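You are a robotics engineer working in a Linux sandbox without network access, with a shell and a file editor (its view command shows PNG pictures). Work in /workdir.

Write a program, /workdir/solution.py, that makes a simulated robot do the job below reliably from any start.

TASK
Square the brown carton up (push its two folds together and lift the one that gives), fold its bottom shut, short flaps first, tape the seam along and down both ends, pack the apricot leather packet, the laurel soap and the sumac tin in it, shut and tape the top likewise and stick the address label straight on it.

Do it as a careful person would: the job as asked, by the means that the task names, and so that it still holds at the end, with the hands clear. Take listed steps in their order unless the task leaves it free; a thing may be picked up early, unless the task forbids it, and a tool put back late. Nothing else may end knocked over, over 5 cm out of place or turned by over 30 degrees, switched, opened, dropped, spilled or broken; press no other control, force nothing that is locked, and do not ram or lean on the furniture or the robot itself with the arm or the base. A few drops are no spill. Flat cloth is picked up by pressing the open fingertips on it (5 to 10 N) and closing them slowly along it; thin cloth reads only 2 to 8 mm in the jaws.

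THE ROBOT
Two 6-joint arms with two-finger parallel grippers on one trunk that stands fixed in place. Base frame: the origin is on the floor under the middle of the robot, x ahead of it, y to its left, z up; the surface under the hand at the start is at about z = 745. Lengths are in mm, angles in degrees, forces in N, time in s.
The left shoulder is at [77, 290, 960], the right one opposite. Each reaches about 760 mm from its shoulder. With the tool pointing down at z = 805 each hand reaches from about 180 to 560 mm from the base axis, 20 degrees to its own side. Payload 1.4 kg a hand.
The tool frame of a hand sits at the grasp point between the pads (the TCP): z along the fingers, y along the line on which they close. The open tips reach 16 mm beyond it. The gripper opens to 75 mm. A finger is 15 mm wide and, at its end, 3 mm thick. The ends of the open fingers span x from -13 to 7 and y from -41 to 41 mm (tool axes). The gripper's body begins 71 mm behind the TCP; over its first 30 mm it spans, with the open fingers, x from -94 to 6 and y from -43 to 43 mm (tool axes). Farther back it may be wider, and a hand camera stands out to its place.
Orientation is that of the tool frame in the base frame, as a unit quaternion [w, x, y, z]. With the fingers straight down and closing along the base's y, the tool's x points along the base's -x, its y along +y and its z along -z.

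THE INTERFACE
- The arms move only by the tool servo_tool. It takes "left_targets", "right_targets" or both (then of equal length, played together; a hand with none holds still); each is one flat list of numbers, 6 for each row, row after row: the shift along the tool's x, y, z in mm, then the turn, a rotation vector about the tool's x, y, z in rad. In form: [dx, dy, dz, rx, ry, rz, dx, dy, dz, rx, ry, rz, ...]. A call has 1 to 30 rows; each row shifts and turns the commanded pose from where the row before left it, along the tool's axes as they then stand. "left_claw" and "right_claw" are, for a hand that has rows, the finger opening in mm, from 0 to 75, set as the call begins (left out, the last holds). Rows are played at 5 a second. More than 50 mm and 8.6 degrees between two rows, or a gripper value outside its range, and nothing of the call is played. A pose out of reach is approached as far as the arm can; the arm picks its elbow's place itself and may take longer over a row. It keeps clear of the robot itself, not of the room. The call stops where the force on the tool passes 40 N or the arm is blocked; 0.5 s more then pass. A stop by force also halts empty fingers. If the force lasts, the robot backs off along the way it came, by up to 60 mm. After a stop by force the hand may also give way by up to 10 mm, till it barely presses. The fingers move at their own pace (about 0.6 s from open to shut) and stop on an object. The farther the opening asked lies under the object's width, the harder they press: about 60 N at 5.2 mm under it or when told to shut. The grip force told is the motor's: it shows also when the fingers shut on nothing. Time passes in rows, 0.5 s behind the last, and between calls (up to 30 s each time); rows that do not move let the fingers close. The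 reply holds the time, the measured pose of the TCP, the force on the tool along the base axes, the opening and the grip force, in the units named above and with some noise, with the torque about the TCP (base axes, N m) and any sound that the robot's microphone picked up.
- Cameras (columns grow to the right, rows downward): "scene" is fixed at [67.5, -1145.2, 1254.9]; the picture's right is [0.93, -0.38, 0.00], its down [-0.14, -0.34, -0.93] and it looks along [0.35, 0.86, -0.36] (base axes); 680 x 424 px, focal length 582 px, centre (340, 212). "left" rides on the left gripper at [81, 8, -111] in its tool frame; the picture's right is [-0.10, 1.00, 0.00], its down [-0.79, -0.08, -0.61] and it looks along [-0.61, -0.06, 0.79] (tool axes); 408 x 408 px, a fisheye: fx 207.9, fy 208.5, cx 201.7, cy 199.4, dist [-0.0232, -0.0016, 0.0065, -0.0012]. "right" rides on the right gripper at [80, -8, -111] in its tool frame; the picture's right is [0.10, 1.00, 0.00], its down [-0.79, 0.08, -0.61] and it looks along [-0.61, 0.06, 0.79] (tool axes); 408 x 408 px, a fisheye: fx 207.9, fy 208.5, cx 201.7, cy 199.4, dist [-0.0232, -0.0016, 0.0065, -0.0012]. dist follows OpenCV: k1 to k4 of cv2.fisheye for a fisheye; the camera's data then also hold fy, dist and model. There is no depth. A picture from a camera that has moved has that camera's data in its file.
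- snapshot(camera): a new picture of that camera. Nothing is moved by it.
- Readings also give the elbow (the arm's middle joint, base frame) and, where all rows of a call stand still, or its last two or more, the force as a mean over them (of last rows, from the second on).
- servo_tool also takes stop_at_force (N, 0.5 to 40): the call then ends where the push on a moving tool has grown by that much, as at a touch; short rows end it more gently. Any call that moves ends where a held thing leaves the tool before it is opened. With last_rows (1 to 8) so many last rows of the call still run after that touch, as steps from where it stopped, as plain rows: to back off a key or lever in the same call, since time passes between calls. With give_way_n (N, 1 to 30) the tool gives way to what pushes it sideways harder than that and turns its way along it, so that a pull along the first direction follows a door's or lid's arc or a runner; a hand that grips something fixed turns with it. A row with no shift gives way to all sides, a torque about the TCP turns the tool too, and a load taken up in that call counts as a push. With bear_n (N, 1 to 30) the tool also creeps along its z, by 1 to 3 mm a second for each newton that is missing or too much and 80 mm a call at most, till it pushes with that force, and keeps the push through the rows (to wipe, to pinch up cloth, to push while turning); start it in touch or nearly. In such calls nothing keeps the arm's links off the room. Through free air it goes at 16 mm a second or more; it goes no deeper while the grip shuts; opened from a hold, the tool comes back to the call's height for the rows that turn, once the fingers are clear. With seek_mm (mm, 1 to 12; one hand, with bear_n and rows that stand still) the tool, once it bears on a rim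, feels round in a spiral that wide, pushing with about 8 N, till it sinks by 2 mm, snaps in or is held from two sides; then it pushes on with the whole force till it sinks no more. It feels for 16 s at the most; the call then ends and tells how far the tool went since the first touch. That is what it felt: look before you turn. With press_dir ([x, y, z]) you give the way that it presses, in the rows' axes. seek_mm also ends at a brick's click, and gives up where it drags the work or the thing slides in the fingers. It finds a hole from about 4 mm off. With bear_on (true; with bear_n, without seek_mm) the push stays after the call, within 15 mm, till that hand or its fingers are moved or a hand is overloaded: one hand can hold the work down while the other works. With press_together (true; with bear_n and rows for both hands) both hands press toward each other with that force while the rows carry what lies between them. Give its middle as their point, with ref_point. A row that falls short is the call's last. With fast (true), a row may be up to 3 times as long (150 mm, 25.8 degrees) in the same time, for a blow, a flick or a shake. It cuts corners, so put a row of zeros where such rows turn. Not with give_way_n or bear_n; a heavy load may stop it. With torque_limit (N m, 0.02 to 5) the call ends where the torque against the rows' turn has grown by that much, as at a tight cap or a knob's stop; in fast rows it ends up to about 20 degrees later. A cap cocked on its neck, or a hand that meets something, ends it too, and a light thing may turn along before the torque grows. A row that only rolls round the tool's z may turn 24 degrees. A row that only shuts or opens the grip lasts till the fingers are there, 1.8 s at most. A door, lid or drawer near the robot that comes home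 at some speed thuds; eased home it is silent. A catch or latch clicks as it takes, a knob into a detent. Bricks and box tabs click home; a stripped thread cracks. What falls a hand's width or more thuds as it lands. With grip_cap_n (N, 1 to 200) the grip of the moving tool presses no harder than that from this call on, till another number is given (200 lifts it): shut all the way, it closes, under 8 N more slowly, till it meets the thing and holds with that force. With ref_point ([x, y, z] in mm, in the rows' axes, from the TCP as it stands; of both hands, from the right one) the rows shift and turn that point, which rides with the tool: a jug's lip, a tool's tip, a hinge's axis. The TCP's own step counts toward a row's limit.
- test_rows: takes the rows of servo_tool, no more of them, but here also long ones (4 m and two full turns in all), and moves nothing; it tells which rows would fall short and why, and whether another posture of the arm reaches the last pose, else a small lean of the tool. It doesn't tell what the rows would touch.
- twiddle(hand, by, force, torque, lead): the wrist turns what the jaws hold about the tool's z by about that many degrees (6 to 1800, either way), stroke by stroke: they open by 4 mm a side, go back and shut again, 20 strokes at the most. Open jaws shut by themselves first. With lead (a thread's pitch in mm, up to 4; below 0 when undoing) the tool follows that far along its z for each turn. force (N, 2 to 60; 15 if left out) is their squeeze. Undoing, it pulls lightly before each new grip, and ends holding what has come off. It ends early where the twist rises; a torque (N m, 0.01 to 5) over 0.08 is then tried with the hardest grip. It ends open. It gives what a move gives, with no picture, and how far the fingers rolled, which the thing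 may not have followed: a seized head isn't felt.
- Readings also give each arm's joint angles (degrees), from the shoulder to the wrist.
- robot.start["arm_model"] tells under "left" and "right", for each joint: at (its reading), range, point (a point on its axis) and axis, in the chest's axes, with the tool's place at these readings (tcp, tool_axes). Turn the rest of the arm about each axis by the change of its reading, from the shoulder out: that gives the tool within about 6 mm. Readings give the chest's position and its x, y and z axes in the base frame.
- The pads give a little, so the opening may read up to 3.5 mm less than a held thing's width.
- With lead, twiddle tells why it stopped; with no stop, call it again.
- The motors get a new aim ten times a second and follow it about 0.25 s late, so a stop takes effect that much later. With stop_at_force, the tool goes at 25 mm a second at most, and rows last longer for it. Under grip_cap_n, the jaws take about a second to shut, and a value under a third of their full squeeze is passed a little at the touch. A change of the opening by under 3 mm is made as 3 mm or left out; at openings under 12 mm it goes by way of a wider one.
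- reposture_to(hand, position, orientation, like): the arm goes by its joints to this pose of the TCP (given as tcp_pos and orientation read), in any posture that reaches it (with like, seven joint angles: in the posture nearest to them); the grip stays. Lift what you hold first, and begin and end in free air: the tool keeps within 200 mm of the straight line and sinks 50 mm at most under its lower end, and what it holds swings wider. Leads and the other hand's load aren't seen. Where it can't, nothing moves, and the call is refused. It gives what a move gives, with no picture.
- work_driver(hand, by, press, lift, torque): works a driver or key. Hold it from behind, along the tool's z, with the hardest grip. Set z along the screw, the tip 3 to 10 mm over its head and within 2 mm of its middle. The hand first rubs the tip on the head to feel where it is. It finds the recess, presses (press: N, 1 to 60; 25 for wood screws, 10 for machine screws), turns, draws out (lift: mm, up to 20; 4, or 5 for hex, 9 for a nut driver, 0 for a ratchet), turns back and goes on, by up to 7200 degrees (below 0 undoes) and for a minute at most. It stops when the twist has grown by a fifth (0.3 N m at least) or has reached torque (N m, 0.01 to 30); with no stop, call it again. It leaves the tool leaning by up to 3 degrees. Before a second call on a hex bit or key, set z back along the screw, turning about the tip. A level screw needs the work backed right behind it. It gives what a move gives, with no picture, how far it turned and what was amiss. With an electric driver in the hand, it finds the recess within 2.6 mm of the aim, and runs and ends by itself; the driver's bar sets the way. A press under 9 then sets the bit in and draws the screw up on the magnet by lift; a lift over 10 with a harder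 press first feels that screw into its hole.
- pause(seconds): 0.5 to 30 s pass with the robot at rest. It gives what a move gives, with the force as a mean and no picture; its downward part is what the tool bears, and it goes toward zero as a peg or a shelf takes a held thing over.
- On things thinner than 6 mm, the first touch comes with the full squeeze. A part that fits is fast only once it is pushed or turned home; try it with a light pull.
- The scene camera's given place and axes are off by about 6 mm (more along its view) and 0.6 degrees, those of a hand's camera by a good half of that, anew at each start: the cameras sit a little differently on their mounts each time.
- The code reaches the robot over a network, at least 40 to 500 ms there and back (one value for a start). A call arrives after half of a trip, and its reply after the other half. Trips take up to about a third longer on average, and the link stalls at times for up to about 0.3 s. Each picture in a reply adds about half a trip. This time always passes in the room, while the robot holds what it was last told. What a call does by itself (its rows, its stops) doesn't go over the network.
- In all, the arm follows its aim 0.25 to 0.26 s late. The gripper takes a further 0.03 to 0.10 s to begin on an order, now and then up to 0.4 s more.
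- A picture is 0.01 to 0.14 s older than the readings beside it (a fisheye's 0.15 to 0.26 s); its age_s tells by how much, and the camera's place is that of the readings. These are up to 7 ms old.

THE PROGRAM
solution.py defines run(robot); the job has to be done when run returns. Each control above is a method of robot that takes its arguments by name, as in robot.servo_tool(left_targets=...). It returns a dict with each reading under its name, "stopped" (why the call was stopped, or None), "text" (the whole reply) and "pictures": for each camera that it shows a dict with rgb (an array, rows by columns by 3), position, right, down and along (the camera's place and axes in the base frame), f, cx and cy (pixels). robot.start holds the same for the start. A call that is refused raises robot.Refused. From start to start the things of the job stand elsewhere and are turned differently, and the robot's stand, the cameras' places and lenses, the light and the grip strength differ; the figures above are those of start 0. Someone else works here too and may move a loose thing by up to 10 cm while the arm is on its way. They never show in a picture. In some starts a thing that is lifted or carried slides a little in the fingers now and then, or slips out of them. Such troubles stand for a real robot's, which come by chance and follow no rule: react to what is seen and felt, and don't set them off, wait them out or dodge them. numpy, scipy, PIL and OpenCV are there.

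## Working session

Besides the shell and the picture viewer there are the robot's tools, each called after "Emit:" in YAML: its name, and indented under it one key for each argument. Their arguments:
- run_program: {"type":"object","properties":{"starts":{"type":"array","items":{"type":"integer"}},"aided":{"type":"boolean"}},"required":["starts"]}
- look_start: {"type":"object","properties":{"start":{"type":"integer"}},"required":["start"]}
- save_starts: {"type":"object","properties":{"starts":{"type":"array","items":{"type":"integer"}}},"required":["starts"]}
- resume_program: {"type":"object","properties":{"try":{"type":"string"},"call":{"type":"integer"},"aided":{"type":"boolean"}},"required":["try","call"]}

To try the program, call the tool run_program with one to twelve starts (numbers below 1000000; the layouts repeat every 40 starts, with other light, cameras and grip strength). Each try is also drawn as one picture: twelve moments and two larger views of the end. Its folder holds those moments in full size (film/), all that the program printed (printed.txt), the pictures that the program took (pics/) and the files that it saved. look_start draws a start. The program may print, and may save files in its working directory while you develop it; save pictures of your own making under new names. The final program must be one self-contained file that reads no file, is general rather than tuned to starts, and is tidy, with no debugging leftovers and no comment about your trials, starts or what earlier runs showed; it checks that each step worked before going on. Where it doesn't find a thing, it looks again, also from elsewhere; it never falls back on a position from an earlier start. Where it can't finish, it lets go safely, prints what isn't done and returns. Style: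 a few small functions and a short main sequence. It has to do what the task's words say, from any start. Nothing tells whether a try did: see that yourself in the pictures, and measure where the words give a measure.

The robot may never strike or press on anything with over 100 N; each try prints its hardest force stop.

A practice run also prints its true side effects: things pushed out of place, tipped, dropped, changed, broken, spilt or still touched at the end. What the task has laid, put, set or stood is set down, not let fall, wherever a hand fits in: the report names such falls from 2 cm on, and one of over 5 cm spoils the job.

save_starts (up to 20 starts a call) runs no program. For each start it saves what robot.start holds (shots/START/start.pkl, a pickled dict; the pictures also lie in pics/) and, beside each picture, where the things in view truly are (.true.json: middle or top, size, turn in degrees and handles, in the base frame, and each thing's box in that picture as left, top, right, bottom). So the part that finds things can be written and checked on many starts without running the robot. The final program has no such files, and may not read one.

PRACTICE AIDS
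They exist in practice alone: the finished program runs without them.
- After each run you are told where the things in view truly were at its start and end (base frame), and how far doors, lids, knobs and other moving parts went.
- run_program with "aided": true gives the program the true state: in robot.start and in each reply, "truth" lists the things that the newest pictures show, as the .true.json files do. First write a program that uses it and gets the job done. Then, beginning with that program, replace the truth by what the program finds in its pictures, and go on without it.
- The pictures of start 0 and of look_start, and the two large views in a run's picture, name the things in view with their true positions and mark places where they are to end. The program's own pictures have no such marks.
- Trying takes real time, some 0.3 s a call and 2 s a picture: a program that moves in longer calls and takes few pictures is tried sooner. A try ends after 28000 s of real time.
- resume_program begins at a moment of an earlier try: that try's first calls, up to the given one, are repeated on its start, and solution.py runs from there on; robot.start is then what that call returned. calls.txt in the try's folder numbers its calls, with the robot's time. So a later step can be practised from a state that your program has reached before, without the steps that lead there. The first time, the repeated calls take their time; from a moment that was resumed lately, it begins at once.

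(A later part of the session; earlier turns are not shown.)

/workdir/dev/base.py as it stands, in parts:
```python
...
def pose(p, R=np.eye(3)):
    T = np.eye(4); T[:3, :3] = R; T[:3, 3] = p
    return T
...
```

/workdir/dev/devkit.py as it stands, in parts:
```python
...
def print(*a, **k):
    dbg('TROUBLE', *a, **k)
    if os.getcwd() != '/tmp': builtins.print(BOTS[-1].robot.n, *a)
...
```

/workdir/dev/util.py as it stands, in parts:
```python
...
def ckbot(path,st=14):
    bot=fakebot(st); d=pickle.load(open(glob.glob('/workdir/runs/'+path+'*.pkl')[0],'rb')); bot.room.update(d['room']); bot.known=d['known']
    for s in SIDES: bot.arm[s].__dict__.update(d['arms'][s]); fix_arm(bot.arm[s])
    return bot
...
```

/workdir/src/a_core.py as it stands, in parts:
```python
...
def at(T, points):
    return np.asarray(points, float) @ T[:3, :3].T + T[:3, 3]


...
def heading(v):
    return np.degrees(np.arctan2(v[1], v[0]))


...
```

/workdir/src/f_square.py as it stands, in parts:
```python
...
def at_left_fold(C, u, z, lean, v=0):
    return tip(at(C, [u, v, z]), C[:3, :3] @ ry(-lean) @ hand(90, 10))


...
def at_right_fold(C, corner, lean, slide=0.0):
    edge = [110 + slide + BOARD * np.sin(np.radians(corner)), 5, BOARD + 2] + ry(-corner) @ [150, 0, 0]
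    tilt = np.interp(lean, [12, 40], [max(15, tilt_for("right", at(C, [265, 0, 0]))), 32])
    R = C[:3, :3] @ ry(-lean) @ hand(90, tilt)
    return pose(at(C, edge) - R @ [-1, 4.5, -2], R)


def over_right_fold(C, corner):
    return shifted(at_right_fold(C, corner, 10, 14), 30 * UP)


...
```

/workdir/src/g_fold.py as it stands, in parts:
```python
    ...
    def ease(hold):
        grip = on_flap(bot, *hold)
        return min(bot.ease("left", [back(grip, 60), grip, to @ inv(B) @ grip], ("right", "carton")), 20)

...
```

```bash
cd /workdir; cp dev/final_099.py solution.py; sed -n '/checkpoint 3_/,$p' runs/102_start1191/dev.txt | cut -c1-150 | awk '/^     /{printf " ||%s", substr($0,5,44); next}{printf "\n%s",$0}' | sed 's/\. */ /g; s/  */ /g' | awk '/^floor/{n=0} {n++} n<=7 || /^tube|TROUBLE|lifted/' | head -60; grep "^floor" runs/102_start31/dev.txt
```

```text
checkpoint 3_hook_flap at call 91
91 l [456 -17 812 ] e[1 3 2 ] a0 P[-0 -0 4 -0 4] w50 r [ 319 -114 826 ] e[ 1 2 -1 ] a0 P[-3 7 -3 2 5 1] w20 || Bb-27 C[456 25 747]y-78t0
102 lifted l [380 122 780 ] e[ 2 -1 5 ] a1 P[ 1 5 -6 5 -8 6] w0 r [361 -73 892 ] e[ 1 -10 -8 ] a4 P[0 4 6 3 1] w3 || B146 Bb-43 C[459 26 752]y-79t3 L34 R34
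tube 0 451 [443 8 32 9] -76 [ 11 6 -26 3]
checkpoint 4_lift_wall at call 109
109 l [354 -1 941 ] e[-2 -0 0 ] a0 P[0 1 0 3 0 3] w0 r [ 338 -144 935 ] e[ 0 -0 1 ] a0 P[ 0 4 0 5 -1 8] w30 || B169 Bb-27 C[460 24 747]y-77t0 L11 R11
floor 0 1860390832129184
114 l [415 145 751 ] e[-1 1 1 ] a0 P[ 0 2 -0 2 -0 6] w0 r [ 510 -220 778 ] e[-1 0 -1 ] a1 P[ 0 6 -0 1 -1 ] w0
115 l [425 125 757 ] e[ 8 -17 7 ] a4 P[ 1 3 -4 1 -0 7] w0 r [ 509 -212 782 ] e[-2 8 -3 ] a2 P[-0 7 5 4 -1 8] w0 || B168 C[460 29 747]y-77t0 L12 R12 Rt0
116 l [434 107 766 ] e[ 18 -36 16 ] a8 P[ 1 8 -3 8 -2 6] w0 r [ 509 -208 801 ] e[-0 6 -5 ] a1 P[-1 9 7 6 -0 9] w0 || B162 C[460 29 748]y-77t1 L18 R18
117 l [434 109 771 ] e[ 18 -34 20 ] a8 P[ 2 -2 8 -5 3] w0 r [ 506 -200 842 ] e[ 1 -9 -5 ] a2 P[-2 6 8 4 -0 2] w0 || B163 C[460 29 761]y-78t7 L17 R17
118 l [432 117 783 ] e[ 15 -26 24 ] a7 P[ 2 3 -3 2 -10 2] w0 r [ 501 -169 890 ] e[ 7 -20 7 ] a4 P[-2 7 8 8 -2 2] w0 || B143 C[461 29 762]y-77t8 L37 R37 label[378
119 l [435 98 769 ] e[ 3 19 7 ] a3 P[ 3 2 -10 7 -9 5] w0 r [ 498 -193 891 ] e[ -4 -14 -6 ] a4 P[-1 2 7 -1 4] w0 || B178 C[459 29 786]y-79t21 L2 R2
tube 0 235 [496 9 -69 1] -77 [ 88 2 -24 2]
TROUBLE push_folds: the carton is not square
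tube 0 486 [454 -4 1] -83 [ 6 5 -24 1]
tube 0 479 [431 5 35 7] -78 [ 3 4 -24 8]
174 lifted l [366 126 778 ] e[-1 -3 -3 ] a1 P[ 1 -4 6 -4 3] w0 r [356 -56 905 ] e[2 1 5 ] a3 P[-0 3 2 8 2 2] w3 || C[453 23 750]y-78t2
tube 0 462 [436 32 7] -77 [ 15 6 -25 9]
floor 11 7520912748843
186 l [414 143 766 ] e[ 3 -1 5 ] a1 P[ 0 3 -0 3 -2 6] w0 r [ 497 -222 787 ] e[-0 -1 -2 ] a0 P[0 0 2 0 5] w0 || label[379 342 825]y-15t0
187 l [436 100 778 ] e[ 24 -43 16 ] a10 P[ 0 7 -0 8 -1 8] w0 r [ 497 -212 793 ] e[-0 6 -1 ] a1 P[-1 6 5 6 -0 1] w0 || B162 C[451 27 747]y-79t0 L18 R18 label[378
188 l [439 89 781 ] e[ 27 -54 19 ] a12 P[ 0 2 -0 4 -0 3] w0 r [ 497 -208 806 ] e[0 8 1 ] a2 P[-1 7 7 3 -1 ] w0 || B157 L23 R23
189 l [438 95 790 ] e[ 26 -48 27 ] a11 P[ 1 2 -0 6 -4 3] w0 r [ 490 -196 838 ] e[-1 -4 -8 ] a1 P[-2 5 7 5 1 1] w0 || B148 C[450 26 750]y-79t2 L32 R32
190 l [433 117 796 ] e[ 21 -26 25 ] a8 P[ 1 4 -2 8 -9 2] w0 r [ 483 -160 881 ] e[ 1 -10 -2 ] a2 P[-2 2 6 7 -1 5] w0 || B127 C[450 25 751]y-79t2 L53 R53 acket[342
191 l [436 86 779 ] e[10 7 5 ] a2 P[ 0 9 -6 6 -3 2] w0 r [ 483 -192 890 ] e[ -6 -12 -6 ] a3 P[-1 1 6 7 -0 6] w0 || B178 C[447 33 787]y-80t21 L2 R2
tube 0 24 [445 2 -78 3] -76 [ 93 1 -15 4]
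TROUBLE push_folds: the carton is not square
tube 0 476 [433 5 27 5] -79 [ 6 6 -24 9]
230 lifted l [372 125 777 ] e[ 1 3 -0 ] a1 P[ 0 7 -6 1 -5 6] w0 r [359 -60 907 ] e[2 3 8 ] a3 P[0 4 3 1 0 8] w3 || C[457 21 748]y-78t0
tube 0 446 [441 1 30 7] -77 [ 15 9 -26 ]
floor 3 9364861758901455
243 l [414 143 750 ] e[-1 1 -0 ] a0 P[ 0 1 -0 2 -0 5] w0 r [ 502 -223 785 ] e[-2 -2 -1 ] a1 P[0 2 0 3 0 2] w0 || C[457 21 747]y-79t0
244 l [414 140 750 ] e[-1 -1 0 ] a0 P[ 1 6 -6 5 0 6] w0 r [ 503 -218 794 ] e[-0 2 2 ] a1 P[-1 2 6 4 -1 3] w0 || B163 C[458 21 747]y-79t0 L17 R17
245 l [414 139 751 ] e[-1 -1 1 ] a0 P[ 2 1 -8 5 0 2] w0 r [ 503 -215 804 ] e[-0 2 2 ] a1 P[-1 6 8 3 -1 6] w0 || B159 L21 R21
246 l [414 141 751 ] e[-2 0 -1 ] a0 P[ 1 5 -6 5 0 4] w0 r [ 499 -194 844 ] e[1 0 2 ] a0 P[-1 8 6 6 -1 3] w0 || B142 C[458 21 747]y-78t0 L38 R38
247 l [413 138 756 ] e[-3 -2 -3 ] a1 P[ 0 8 -3 6 -0 4] w0 r [ 490 -150 883 ] e[1 2 3 ] a1 P[-1 2 4 3 -2 3] w0 || B119 C[457 22 747]y-78t0 L61 R61
248 l [427 83 758 ] e[-4 6 -4 ] a1 P[ 1 3 -5 2 -1 3] w0 r [ 497 -179 895 ] e[1 3 2 ] a1 P[-1 2 3 6 -2 7] w0 || B108 C[469 -36 747]y-78t0 L72 R72
tube 0 45 [476 1 -66 2] -75 [ 91 5 -27 7]
TROUBLE Done 
floor -0.9644949577617368
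```

```bash
cd /workdir; grep "^roomy\|^flat" runs/10[12]_start{1191,31}/dev.txt | cut -c6-90; cd dev; cat > s102.py <<'E'
from util import *
out=[]
for d in sorted(glob.glob('/workdir/runs/089_*')+glob.glob('/workdir/runs/09[013457]_*')+glob.glob('/workdir/runs/10[12]_*')):
    n=d.split('/')[-1]
    if not glob.glob(d+'/ck_4_*'): continue
    bot=ckbot(n+'/ck_4_'); C=bot.known['carton']; s=bot.known['corner']
    def e(v):
        T=C@pose([0,v,0])
        return (int(bot.ease('left',[at_left_fold(T,-124,0,5)],('table','carton','right'))),
          int(min(bot.ease('right',[P],('table','carton','left')) for P in (at_right_fold(T,s,10,12),over_right_fold(T,s),at_right_fold(T,92,38,135),at_right_fold(T,148,40,135)))))
    out.append((e(0),n,int(n.split('start')[1])%40,e))
out.sort(key=lambda r:r[0]); print([r[0][0] for r in out])
for a,n,l,e in out[:14]: print(n,l,a,[e(v) for v in (15,30,-15,-30)])
E
python3 s102.py
```

```text
101_start1191/dev.txt:roomy [449.3  24.8] -82.0 19 now -83
101_start1191/dev.txt:flat [441.4  -4.7] -95.0 1.18 0.53
101_start1191/dev.txt:roomy [453.4  24.6] -82.0 18 now -87
101_start1191/dev.txt:flat [447.4  24.9] -82.0 1.23 0.54
102_start1191/dev.txt:roomy [449.3  24.3] -82.0 19 now -83
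102_start1191/dev.txt:flat [441.4  -4.5] -95.0 1.19 0.5
102_start1191/dev.txt:roomy [448.  26.] -81.0 19 now -86
102_start1191/dev.txt:flat [440.1  27.8] -80.0 1.05 0.58
101_start31/dev.txt:roomy [452.5  23.6] -82.0 19 now -84
101_start31/dev.txt:flat [442.3  -6.1] -96.0 0.97 0.49
101_start31/dev.txt:roomy [457.2  23.5] -82.0 19 now -87
101_start31/dev.txt:flat [452.   25.4] -84.0 1.16 0.52
102_start31/dev.txt:roomy [452.6  24.6] -82.0 20 now -84
102_start31/dev.txt:flat [443.1  -2.7] -95.0 0.97 0.48
102_start31/dev.txt:roomy [455.2  24.9] -82.0 19 now -84
102_start31/dev.txt:flat [450.5  25.1] -82.0 1.15 0.53Traceback (most recent call last):
  File "/workdir/dev/s102.py", line 6, in <module>
    bot=ckbot(n+'/ck_4_'); C=bot.known['carton']; s=bot.known['corner']
                                                    ~~~~~~~~~^^^^^^^^^^
KeyError: 'corner'
```

```bash
cd /workdir/dev; sed -i "s/ck_4_\*/ck_4_lift*/" s102.py; python3 s102.py
```

```text
[3, 4, 5, 5, 6, 7, 7, 8, 9, 10, 12, 12, 12, 14, 14, 15, 15, 15, 16, 16, 16, 18, 18, 19, 21, 21, 21, 24, 26, 27, 28, 28, 28, 28, 29, 30, 31, 32, 32, 32, 33, 34, 35, 41, 41, 41, 42, 42, 43, 43, 45, 47, 48, 50, 50, 53, 53, 54, 55, 56, 59, 61, 62, 64, 65, 68, 69, 71, 72, 73, 74, 75, 75, 77, 79, 80, 81, 83, 84, 85, 86, 87, 87, 88, 88, 89, 89, 91, 92, 93, 103, 111]
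095_start1106 26 (3, 15) [(34, 26), (48, 30), (8, 20), (-4, 17)]
090_start132 12 (4, 16) [(34, 26), (48, 30), (8, 20), (-4, 17)]
093_start1015 15 (5, 12) [(34, 26), (48, 30), (8, 20), (-4, 17)]
093_start1023 23 (5, 49) [(34, 26), (48, 30), (8, 20), (-4, 17)]
102_start1191 31 (6, 30) [(34, 26), (48, 30), (8, 20), (-4, 17)]
089_start83 3 (7, 20) [(34, 26), (48, 30), (8, 20), (-4, 17)]
102_start15 15 (7, 21) [(34, 26), (48, 30), (8, 20), (-4, 17)]
093_start1020 20 (8, 12) [(34, 26), (48, 30), (8, 20), (-4, 17)]
097_start1135 15 (9, 17) [(34, 26), (48, 30), (8, 20), (-4, 17)]
091_start42 2 (10, 26) [(34, 26), (48, 30), (8, 20), (-4, 17)]
094_start43 3 (12, 21) [(34, 26), (48, 30), (8, 20), (-4, 17)]
095_start1082 2 (12, 25) [(34, 26), (48, 30), (8, 20), (-4, 17)]
102_start14 14 (12, 28) [(34, 26), (48, 30), (8, 20), (-4, 17)]
091_start58 18 (14, 5) [(34, 26), (48, 30), (8, 20), (-4, 17)]
```

```bash
cd /workdir/dev; sed -i "s/def e(v):/def e(v,bot=bot,C=C,s=s):/; s/out\[:14\]/out[:22]/" s102.py; cat >> s102.py <<'E'
for n in ('102_start1191','101_start1191','102_start31'):
    bot=ckbot(n+'/ck_4_'); C=bot.known['carton']; T=bot.known['label tray']; print(T[:2,3],heading(T[:3,0]),at(T,[90,-150,0]),at(C,[-124,0,0]),bot.known['packet'][:2,3],why(bot,'left',[at_left_fold(C,-124,0,5)]))
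E
python3 s102.py | tail -25
```

```text
095_start1106 26 (3, 15) [(6, 16), (11, 18), (6, 13), (4, 11)]
090_start132 12 (4, 16) [(7, 16), (10, 16), (1, 16), (-1, 15)]
093_start1015 15 (5, 12) [(4, 17), (4, 18), (6, 11), (7, 11)]
093_start1023 23 (5, 49) [(8, 34), (6, 20), (3, 63), (5, 78)]
102_start1191 31 (6, 30) [(19, 34), (31, 32), (-5, 25), (-4, 21)]
089_start83 3 (7, 20) [(7, 21), (7, 22), (7, 13), (8, 4)]
102_start15 15 (7, 21) [(8, 22), (6, 24), (9, 20), (10, 9)]
093_start1020 20 (8, 12) [(19, 12), (30, 12), (-1, 11), (-5, 7)]
097_start1135 15 (9, 17) [(9, 18), (8, 19), (10, 9), (11, 6)]
091_start42 2 (10, 26) [(8, 27), (7, 30), (15, 26), (20, 26)]
094_start43 3 (12, 21) [(12, 21), (12, 22), (13, 19), (13, 6)]
095_start1082 2 (12, 25) [(7, 27), (6, 34), (18, 24), (24, 23)]
102_start14 14 (12, 28) [(14, 29), (17, 30), (10, 27), (8, 25)]
091_start58 18 (14, 5) [(13, 14), (12, 18), (15, 4), (16, 3)]
093_start1014 14 (14, 24) [(15, 26), (17, 28), (13, 22), (11, 21)]
090_start186 26 (15, 11) [(14, 15), (15, 15), (15, 2), (16, 1)]
093_start1016 16 (15, 26) [(20, 30), (26, 33), (10, 23), (5, 21)]
091_start93 13 (15, 45) [(18, 46), (20, 47), (11, 44), (7, 43)]
089_start72 32 (16, 17) [(13, 18), (10, 18), (18, 17), (21, 11)]
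093_start1012 12 (16, 18) [(21, 17), (21, 17), (12, 18), (7, 19)]
101_start14 14 (16, 28) [(18, 29), (20, 30), (15, 27), (13, 24)]
095_start43 3 (18, 34) [(17, 37), (17, 39), (18, 32), (19, 29)]
[344.8 311.7] -13.657957605120801 [396.9 144.7 745. ] [413.9 153.2 745. ] [321.8 215.5] [(0, {'table': 0, 'carton': 5, 'label tray': 6}, 2, 64)]
[345.4 311.7] -13.797935534865116 [397.1 144.5 745. ] [427.1 150.8 745. ] [322.2 215.4] [(0, {'table': 0, 'carton': 5}, 3, 63)]
[345.4 311.2] -13.664056854399288 [397.4 144.2 745. ] [429.6 149.  745. ] [322.5 215.1] [(0, {'table': 0, 'carton': 5}, 3, 63)]
```

```bash
cd /workdir && ls && cmp solution.py dev/final_099.py && echo same && cat src/f_square.py
```

```text
__pycache__
dev
pics
runs
shots
solution.py
src
start0
v
same


# ---------------------------------------------------------------- squaring the carton up

def facing(C, bearing, tilt, roll=0):
    """A hand's orientation, with its bearing counted from the way the lying carton's top points."""
    return C[:3, :3] @ hand(90 + bearing, tilt, roll)


def at_edge(C, tilt, v, z, opening=28):
    """The right hand with its lower fingertip at the near edge of the flat carton C."""
    R = facing(C, np.clip(-70 - heading(C[:3, 0]), 0, 15), tilt, -90)
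    return tip(at(C, [115, v, z]), R, y=-np.sign(R[2, 1]) * (opening / 2 + 1.5))


def at_flap(C, dip, radius, corner, bent=None):
    """The right hand on the upper long flap, when that is bent up and the walls have opened to the corner angle."""
    p = [-35, -55.5, 9] + rx(bent or -dip) @ [0, -radius, 0] + ry(-corner) @ [150, 0, 0]
    return tip(at(C, p), C[:3, :3] @ rx(-dip) @ rz(25) @ hand(90, 90, -90))


def on_flat(C, z):
    """The left hand on the middle of the flat carton."""
    p = at(C, [52, 13, z])
    return tip(p, facing(C, -25, max(25, tilt_for("left", p))))


def at_left_fold(C, u, z, lean, v=0):
    return tip(at(C, [u, v, z]), C[:3, :3] @ ry(-lean) @ hand(90, 10))


def on_left_wall(C, corner, height):
    u, _, z = [-110, 0, BOARD] + ry(-corner) @ [15, 0, BOARD + height]
    return at_left_fold(C, u, z, 14, -40)


def at_right_fold(C, corner, lean, slide=0.0):
    edge = [110 + slide + BOARD * np.sin(np.radians(corner)), 5, BOARD + 2] + ry(-corner) @ [150, 0, 0]
    tilt = np.interp(lean, [12, 40], [max(15, tilt_for("right", at(C, [265, 0, 0]))), 32])
    R = C[:3, :3] @ ry(-lean) @ hand(90, tilt)
    return pose(at(C, edge) - R @ [-1, 4.5, -2], R)


def over_right_fold(C, corner):
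    return shifted(at_right_fold(C, corner, 10, 14), 30 * UP)


def see_flat(bot):
    C = bot.known["carton"]
    views = [peek(bot, side, at(C, [u, -20, 0]), 300) for side, u in zip(SIDES, (-30, 190))]
    C, score, quality = find(views, "carton", near=C[:2, 3], reach=(330, 400))
    dbg("flat", C[:2, 3], heading(C[:3, 0]).round(), round(score, 2), round(quality, 2))
    if score < 0.8 or quality < 0.35:
        raise Trouble("the flat carton is not to be seen")
    return note(bot, "carton", C)


def handiness(bot, C):
    """The least room that the flat carton and the hands that open it would have at C."""
    poses = {"left": [on_flat(C, 50), at_left_fold(C, -126, 0, 5), on_left_wall(C, 2, 0)],
             "right": [at_edge(C, 44, -145, 0), at_edge(C, 44, -145, 32), at_flap(C, 48, 98, 2, -29),
                       at_flap(C, 48, 40, 48), at_right_fold(C, 13, 10, 14), over_right_fold(C, 15),
                       at_right_fold(C, 148, 40, 135)]}
    rim = at(C, outline(THINGS["carton"][3][:1])[0])
    return min(bot.spaces(rim, ("table", "carton")).min() + 4,
               *[bot.ease(side, [T], ("table", "carton", other(side))) for side in SIDES for T in poses[side]])


def roomy_place(bot, C):
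    """The place near C where the flat carton can best be opened."""
    def worth(T):
        return min(handiness(bot, T), 20) - np.dot(gap(C, T), (0.02, 0.05))

    rng, best = np.random.default_rng(0), pose([465, C[1, 3], TABLE], rz(-82))
    most = worth(best)
    for scale in np.geomspace(40, 4, 300):
        T = moved(best, rng.normal(0, scale * np.array([0.6, 1, 0.25, 0])))
        most, best = max((most, best), (worth(T), T), key=lambda pair: pair[0])
    dbg("roomy", best[:2, 3], heading(best[:3, 0]).round(), round(handiness(bot, best)), "now", round(handiness(bot, C)))
    return best


def slide_flat(bot, C, to):
    """Presses on the flat carton with both hands and slides it."""
    def hands(T, z):
        places = zip(SIDES, at(T, [[-30, 0, z], [190, 0, z]]), at(C, [[-30, 0, z], [190, 0, z]]))
        return {side: tip(p, hand(bot.arm[side].bearing(first) / 2, max(15, tilt_for(side, p))), x=4)
                for side, p, first in places}

    bot.meet(**hands(C, 50), claws=(50, 50))
    bot.move(**hands(C, 11), speed=60)
    bot.move(**hands(C, 11), left_push=-4 * UP, right_push=-4 * UP, hold=1)
    ways = {side: hands(to, 0)[side][:3, 3] - T[:3, 3] for side, T in hands(C, 0).items()}
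    drag = {side + "_push": 1.6 * way / max(np.linalg.norm(way), 15) - 4 * UP for side, way in ways.items()}
    bot.move(**hands(blend(C, to, 0.15), 11), **drag, speed=30)
    beyond = shifted(to, 12 * unit(sum(ways.values())))
    bot.move(**hands(beyond, 11), speed=40, hold=2)
    bot.move(**hands(beyond, 11), left_push=0 * UP, right_push=0 * UP, hold=1)
    bot.move(**hands(beyond, 60), left_claw=0, right_claw=0)
    note(bot, "carton", to)


def lay_out(bot):
    """Slides the flat carton to where both hands can work on it."""
    bot.meet(REST, REST, (0, 0))
    C = see_flat(bot)
    to = roomy_place(bot, C)
    for _ in range(4):
        now = handiness(bot, C)
        if now > min(handiness(bot, to) - 5, 10) or now > 1 and gap(C, to)[0] < 15:
            break
        slide_flat(bot, C, to)
        C = see_flat(bot)
    return C


def easiest(bot, angles, poses):
    """The first of the angles at which the right hand gets through its poses with ease, else the best."""
    return max(angles, key=lambda angle: min(bot.ease("right", poses(angle), ("table", "carton", "left")), 6))


def hook_flap(bot):
    """Hooks a finger under the upper long flap where it overhangs, pinches it and bends it up."""
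    def bent(angle):
        _, v, height = rx(-angle) @ [0, -68, 0]
        return at_edge(C, min(tilt, 90 - angle), v - 55.5, z + 6 + height, 4)

    C, right = lay_out(bot), bot.arm["right"]
    tilt = easiest(bot, (48, 44, 40, 36), lambda tilt: [at_edge(C, tilt, -143, z) for z in (32, -2)])
    edge = functools.partial(at_edge, C, tilt)
    bot.meet(on_flat(C, 50), edge(-143, 32), (50, 28))
    bot.move(left=on_flat(C, 22), right=edge(-143, 12))
    bot.move(left=on_flat(C, 9), right=edge(-143, -2), speed=30)
    bot.move(left=on_flat(C, 9), right=edge(-143, -2), left_push=-20 * UP, right_push=-2 * UP, hold=2)
    z = right.true()[2, 3] - edge(-143, 0)[2, 3]
    bot.move(right=edge(-144, z + 3), right_push=0 * UP, speed=20)
    bot.move(right=edge(-126, z + 2.5), speed=20)
    bot.move(right=edge(-123, z + 7), right_push=6 * C[:3, 1], speed=10)
    bot.move(right=edge(-123, z + 12, 4), right_claw=0, right_push=4 * C[:3, 1] + 2 * UP, speed=15, hold=3)
    dbg("tilt", tilt, "z", z, "width", right.width)
    for angle in (15, 30, 45, 60):
        if 2 < right.width < 8.5:
            bot.move(right=bent(angle), right_push=5 * C[:3, :3] @ rx(-angle) @ UP, speed=15)
    caught = 2 < right.width < 8.5
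    snap(bot, "bent")
    bot.move(right=bent(32 if caught else 3), right_push=0 * UP, speed=40)
    bot.grip("right", 20)
    bot.move(left=on_flat(C, 50), right=back(right.goal, 35), left_push=0 * UP, speed=60)
    if not caught:
        raise Trouble("the fingers do not get under the flap")
    bot.known.update(corner=2, bent=-29, laid=C)


def lift_wall(bot):
    """Lifts the upper wall by its bent flap while the left hand rides on the left wall, so that the folds give."""
    C, start, bent = (bot.known[key] for key in ("carton", "corner", "bent"))
    if start > 7:
        return
    dip = easiest(bot, (44, 48, 52, 56), lambda dip: [at_flap(C, dip, 98, start, bent), at_flap(C, dip, 40, 46)])
    left, right = functools.partial(on_left_wall, C), functools.partial(at_flap, C, dip)
    bot.meet(left(start, 35), right(98, start, bent), (0, 36))
    bot.move(left=left(start, 0), right=right(58, start, bent), speed=40)
    bot.move(left=left(start, -2), right=right(40, start), left_push=-8 * UP, speed=30)
    if bot.grip("right", 0, 5) > 1.5:
        for corner in (15, 30, 46):
            normal = C[:3, :3] @ ry(-corner) @ UP
            bot.move(left=left(corner, -2), right=right(40, corner), left_push=-8 * normal, right_push=3.5 * normal,
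                     speed=30)
        snap(bot, "lifted")
    bot.move(left=left(18, 0), right=right(40, 18), left_push=0 * UP, right_push=0 * UP, speed=40)
    bot.grip("right", 30)
    bot.move(left=left(18, 50), right=back(bot.arm["right"].goal, 50), speed=60)
    note_tube(bot, C, 10)
    see_tube(bot)
    if bot.known["corner"] <= 7:
        raise Trouble("the carton stays flat")


def tube_parts(C, corner, bent):
    return panels(tube(C, corner), (0, 0, bent, 0), (0, 0, 0, 0), corner)


def note_tube(bot, C, corner, bent=None):
    bot.known.update(carton=C, corner=corner, bent=bent or bot.known["bent"])
    bot.room["carton"] = tube_parts(C, corner, bot.known["bent"])


def see_tube(bot, spread=8):
    """Measures where the carton lies on its front wall, how far it is open and how far its flap is bent."""
    def measure(C, corner):
        def state(x):
            return moved(C, x), min(corner + x[4], 94), bent + x[5]

        x, quality = fit(views, lambda x: tube_parts(*state(x)), (spread, spread, spread / 2, 2, spread / 2, 8))
        return quality, *state(x * [1, 1, 1, 0, 1, 1])

    C, corner, bent = (bot.known[key] for key in ("carton", "corner", "bent"))
    views = [peek(bot, side, at(tube(C, corner), [u, 0, 90]), 300) for side, u in zip(SIDES, (-60, 60))]
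    best = measure(C, corner)
    dbg("tube", round(best[0], 3), best[1][:2, 3], round(heading(best[1][:3, 0])), np.array(best[2:]))
    for guess in (corner, 10, 30, 55, 90):
        if best[0] < 0.43:
            found = measure(search(views, C, tube_parts(np.eye(4), guess, bent))[0], guess)
            dbg("  guess", round(guess), round(found[0], 3), found[1][:2, 3], np.array(found[2:]))
            best = max(best, found, key=lambda result: result[0])
    if best[0] < 0.3:
        raise Trouble("the carton is not to be seen")
    note_tube(bot, *best[1:])


def push_folds(bot):
    """Pushes the two folds together and lifts the right one over, far enough for the walls to stay square."""
    if bot.tries and bot.known["corner"] < 25 and gap(bot.known["carton"], bot.known["laid"])[0] > 20:
        slide_flat(bot, bot.known["carton"], bot.known["laid"])
        see_tube(bot, 12)
    lift_wall(bot)
    C, start, arm = bot.known["carton"], bot.known["corner"], bot.arm["left"]
    left, right = functools.partial(at_left_fold, C), functools.partial(at_right_fold, C)
    if start > 81:
        return
    bot.meet(left(-126, 40, 5), over_right_fold(C, start), (0, 0))
    arm.carry(contact=(-1, 0, 16))
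    for z in (-4, -9, -14):
        bot.move(left=left(-124, z, 5), right=right(start, 10, 12), left_push=-UP, speed=40, hold=2)
        floor = at(inv(C) @ arm.true(), arm.contact)[2]
        dbg("floor", floor)
        if floor > z + 1:
            break
    bot.move(left=left(-114, floor, 5), right=right(start, 10), left_push=0 * UP, speed=20)
    for corner, force, z, lean, over, slide in (
            (start + 2, 7, 0, 5, 10, 0), (22, 9, 0, 5, 12, 0), (40, 7, 1, 5, 18, 0),
            (62, 5.3, 9, 12, 28, 0), (76, 5, 12, 24, 33, 65), (92, 4.7, 12, 35, 38, 135)):
        if corner > start:
            push = force * C[:3, :3] @ unit(ry(-corner) @ [150, 0, 0] + [220, 0, 0])
            down = (z > 5) * force / np.tan(np.radians(corner))
            bot.move(left=left(slide - 113, floor + z, lean), right=right(corner, over, slide),
                     left_push=push * [1, 1, 0] - down * UP, right_push=-push, speed=40)
            note_tube(bot, C @ pose([slide, 0, 0]), max(start, 0.6 * corner))
    bot.move(left=left(slide - 113, floor + z, 35), right=right(96, 40, slide), left_push=0 * UP,
             right_push=-3.5 * C[:3, 0] - 8 * UP, speed=10)
    bot.move(left=[left(slide - 150, 50, 35), left(slide - 270, 190, 25)])
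    arm.carry()
    for corner, side, down in ((110, 1.8, 8), (130, 1, 7), (148, 0, 6)):
        bot.move(right=right(corner, 40, slide), right_push=-side * C[:3, 0] - down * UP, speed=40, hold=2)
    bot.robot.pause(seconds=4)
    snap(bot, "over")
    bot.move(right=[right(corner, 40, slide) for corner in (130, 110, 90)], right_push=0 * UP, speed=60)
    bot.move(right=shifted(right(90, 30, slide + 30), 30 * UP))
    note_tube(bot, C @ pose([slide - 30, 7, 0]), 92)
    see_tube(bot, 12)
    if bot.known["corner"] <= 81:
        raise Trouble("the carton is not square")
```

```bash
cd /workdir && cat dev/chk.py dev/chk2.py dev/e52.py dev/final.py; ls runs 2>/dev/null | tail -5; ls | head -50
```

```text
"""Sheets from an unaided run's own pictures: chk.py RUN what"""
import glob,sys,re,json,numpy as np
from PIL import Image, ImageDraw
def shots(r):
    calls=[l.split() for l in open(r+'/calls.txt') if re.match(r'\d+ ',l)]
    pics=[p for p in sorted(glob.glob(r+'/pics/*.png'),key=lambda p:int(p.split('/')[-1].split('_')[0])) if not p.split('/')[-1].startswith('000')]
    sn=[int(c[0]) for c in calls if c[3]=='snapshot']; pauses=[int(c[0]) for c in calls if c[3]=='pause']
    assert len(sn)==len(pics),(len(sn),len(pics))
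    return list(zip(sn,pics)),pauses
def packed(r):
    S,P=shots(r); k=int(np.argmax(np.diff(P)))+1
    return [p for n,p in S if n<P[k]][-4:]
if __name__=='__main__':
    runs=sorted(glob.glob(f'/workdir/runs/{sys.argv[1]}_*')); W=270
    out=Image.new('RGB',(6*W,(len(runs)+2)//3*W))
    for i,r in enumerate(runs):
        ps=packed(r)
        for j,p in enumerate((ps[0],ps[3])):
            im=Image.open(p).convert('RGB').crop((67,0,337,270)); ImageDraw.Draw(im).text((4,4),r.split('start')[1],fill='yellow'); out.paste(im,((i%3*2+j)*W,i//3*W))
    out.save('/workdir/v/a.png')
"""End walls and the finished top from an unaided run: chk2.py RUN"""
import glob,sys,json,numpy as np
from PIL import Image, ImageDraw
from chk import shots
runs=sorted(glob.glob(f'/workdir/runs/{sys.argv[1]}_*')); W=270
out=Image.new('RGB',(6*W,(len(runs)+1)//2*230))
for i,r in enumerate(runs):
    S,P=shots(r); L=[p for n,p in S if 'left' in p]
    J=[json.load(open(p[:-4]+'.json')) for p in L]
    far=[k for k,j in enumerate(J) if j['position'][0]>500 and abs(j['position'][2]-950)<30 and j['along'][1]<-0.2]
    k=far[-1]
    sc=sorted(glob.glob(r+'/film/*.png'))[-1]
    ims=[Image.open(p).convert('RGB').crop((67,0,337,230)) for p in (L[k],L[k+1],L[-1])]
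    for j,im in enumerate(ims):
        ImageDraw.Draw(im).text((4,4),r.split('start')[1]+' '+('far','near','last')[j],fill='yellow'); out.paste(im,((i%2*3+j)*W,i//2*230))
out.save('/workdir/v/a.png')

_persist, _run, _count = persist, run, itertools.count()
STEPS = dict(list(STEPS.items())[:2]); TIDYING = {}
_push, _fold, _move = push_folds, at_left_fold, Robot.move
MODE = dict(spoil=False, log=False, plain=False)
def at_left_fold(C, u, z, lean, v=0):
    return _fold(C, u, z + MODE['spoil'], lean, v)
def _logged(g, *a, **k):
    r = _move(g, *a, **k)
    if MODE['log']: tell(g); carton_truth(g)
    return r
Robot.move = _logged
def push_folds(g):
    MODE.update(spoil=5 if MODE['plain'] else 35 * (g.tries == 0), log=True)
    try: _push(g)
    finally: MODE.update(spoil=False, log=False)
STEPS["squaring the carton up"] = (hook_flap, lift_wall, push_folds, stand_up)
def persist(g, step):
    global VERBOSE
    BOTS.append(g); VERBOSE = False
    ok = _persist(g, step); k = next(_count)
    if k == 0: MODE['plain'] = np.linalg.norm(g.known['packet'][:2, 3] - [342, 209]) < 45
    if ok: checkpoint(g, f'{k}_{step.__name__}'); tell(g); carton_truth(g)
    else: print('GAVE UP', step.__name__)
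    return ok
def run(robot):
    try:
        _run(Spy(robot))
    finally: dump(BOTS[-1])
"""Builds the final solution.py: src without the dbg/snap statements; reports leftovers."""
import ast,glob,re,sys,builtins
src=''.join(open(f).read() for f in sorted(glob.glob('/workdir/src/[a-y]_*.py')))
drop=set()
for n in ast.walk(ast.parse(src)):
    if isinstance(n,ast.Expr) and isinstance(n.value,ast.Call) and getattr(n.value.func,'id','') in ('dbg','snap'):
        drop|=set(range(n.lineno,n.end_lineno+1))
out=''.join(l for i,l in enumerate(src.splitlines(True),1) if i not in drop)
tree=ast.parse(out)
for i,l in enumerate(out.split('\n'),1):
    if len(l)>120: print('long',i,len(l),l.strip()[:60])
loads={n.id for n in ast.walk(tree) if isinstance(n,ast.Name) and isinstance(n.ctx,ast.Load)}|{n.attr for n in ast.walk(tree) if isinstance(n,ast.Attribute) and isinstance(n.ctx,ast.Load)}
defined=set(dir(builtins))
for n in ast.walk(tree):
    names=[]
    if isinstance(n,(ast.FunctionDef,ast.ClassDef)): names=[n.name]
    elif isinstance(n,(ast.Import,ast.ImportFrom)): names=[a.asname or a.name for a in n.names]
    elif isinstance(n,ast.Name) and isinstance(n.ctx,ast.Store): names=[n.id]
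    elif isinstance(n,ast.Attribute) and isinstance(n.ctx,ast.Store): names=[n.attr]
    elif isinstance(n,ast.arg): defined.add(n.arg)
    elif isinstance(n,ast.ExceptHandler) and n.name: defined.add(n.name)
    defined|=set(names)
    for x in names:
        if x not in loads and x not in('_','run','__init__'): print('unused',x,getattr(n,'lineno',''))
for n in ast.walk(tree):
    if isinstance(n,ast.Name) and n.id not in defined: print('undefined',n.id,n.lineno)
    if isinstance(n,ast.FunctionDef):
        L={m.id for m in ast.walk(n) if isinstance(m,ast.Name) and isinstance(m.ctx,ast.Load)}
        S={m.id for m in ast.walk(n) if isinstance(m,ast.Name) and isinstance(m.ctx,ast.Store)}|{a.arg for a in n.args.args}
        if S-L-{'_','self'}: print('unused in',n.name,S-L-{'_','self'})
open(sys.argv[1] if len(sys.argv)>1 else '/workdir/solution.py','w').write(out); print(len(out.split('\n')),'lines')
102_start1191
102_start14
102_start15
102_start22
102_start31
__pycache__
dev
pics
runs
shots
solution.py
src
start0
v
```

```bash
cd /workdir && mkdir -p runs_x && ls runs | grep '^100' | tr '\n' ' ' && sed -i "s#runs=sorted(glob.glob(f'/workdir/runs/{sys.argv\[1\]}_\*'))#runs=[r for r in sorted(glob.glob(f'/workdir/runs/{sys.argv[1]}_*')) if r.split('start')[1] not in sys.argv[2:]]#" dev/chk.py dev/chk2.py && rmdir runs_x && python3 dev/chk.py 100 1191 && cp v/a.png v/b.png && cd dev && python3 chk2.py 100 1191; cat /workdir/src/m_main.py
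```

```text
100_start1184 100_start1185 100_start1186 100_start1187 100_start1188 100_start1189 100_start1190 100_start1191 100_start1192 100_start1193 100_start1194 100_start1195 

# ---------------------------------------------------------------- the job

STEPS = {
    "looking over the table": (survey, make_room, rack_gun),
    "squaring the carton up": (hook_flap, lift_wall, push_folds, stand_up),
    "folding its bottom shut": (fold_short, fold_long),
    "taping its bottom": (tape,),
    "turning it over": (lay_on_end, set_upright),
    "packing it": (pack,),
    "folding its top shut": (fold_short, fold_long),
    "taping its top": (tape,),
    "sticking the label on": (stick_label,),
}
TIDYING = {
    "clearing the trays' places": (put_gun, push_carton_aside),
    "putting the tape gun back": (return_gun,),
    "putting the trays back": (return_trays,),
}


def free_hand(bot, side):
    """Stops pushing, puts down what the hand holds (but for the gun and the label) and draws the hand back."""
    arm = bot.arm[side]
    bot.move(**{side: arm.true(), side + "_push": 0 * UP}, stop_at_force=40)
    if arm.thing == "gun":
        roller = at(arm.goal, arm.contact)
        out = shifted(arm.goal, 15 * unit(roller - bot.known.get("box", arm.goal)[:3, 3]))
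        bot.move(right=[out, shifted(out, np.clip(TABLE + 270 - roller[2], 0, 150) * UP)], stop_at_force=40)
        return
    if arm.thing != "label":
        if arm.weight:
            bot.move(**{side: shifted(arm.goal, (TABLE + 20 - arm.goal[2, 3]) * UP)}, speed=25, stop_at_force=8)
        if arm.thing or 1.5 < arm.width < 30:
            bot.grip(side, min(arm.width + 20, 75), grip_cap_n=200)
        arm.carry()
    ways = ([shifted(back(arm.goal, out), up * UP)] for out, up in ((70, 0), (50, 50), (0, 70), (30, 0)))
    bot.move(**{side: bot.choose(side, ways, least=-30)}, speed=50, stop_at_force=25)


def park(bot, side):
    if side == "right":
        put_gun(bot)
    bot.go(side, REST)


def retreat(bot):
    """Gets both hands clear of the carton, in whichever state it may be; one hand may have to wait for the other."""
    for state in bot.known["maybe"]:
        bot.room["carton"] += panels(*state)
    for action, side in itertools.product((free_hand, park, park), SIDES[::-1]):
        with contextlib.suppress(Trouble, bot.robot.Refused):
            action(bot, side)


def persist(bot, action):
    """Does one action, which checks its own result; after a failure, looks at the carton anew and tries again."""
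    for bot.tries in range(4):
        try:
            if bot.tries and "corner" in bot.known:
                see_box(bot, bend=10) if "box" in bot.known else see_tube(bot)
            action(bot)
            return True
        except (Trouble, bot.robot.Refused) as trouble:
            print(f"{action.__name__}: {trouble}")
            dbg([f.name for f in traceback.extract_tb(trouble.__traceback__)][1:])
            snap(bot, "trouble")
            retreat(bot)
    return False


def run(robot):
    bot, missing = Robot(robot), []
    for name, actions in STEPS.items():
        if missing or not all(persist(bot, action) for action in actions):
            missing.append(name)
    missing += [name for name, actions in TIDYING.items() if not all(persist(bot, action) for action in actions)]
    retreat(bot)
    print("Not done: " + "; ".join(missing) if missing else "Done.")
```

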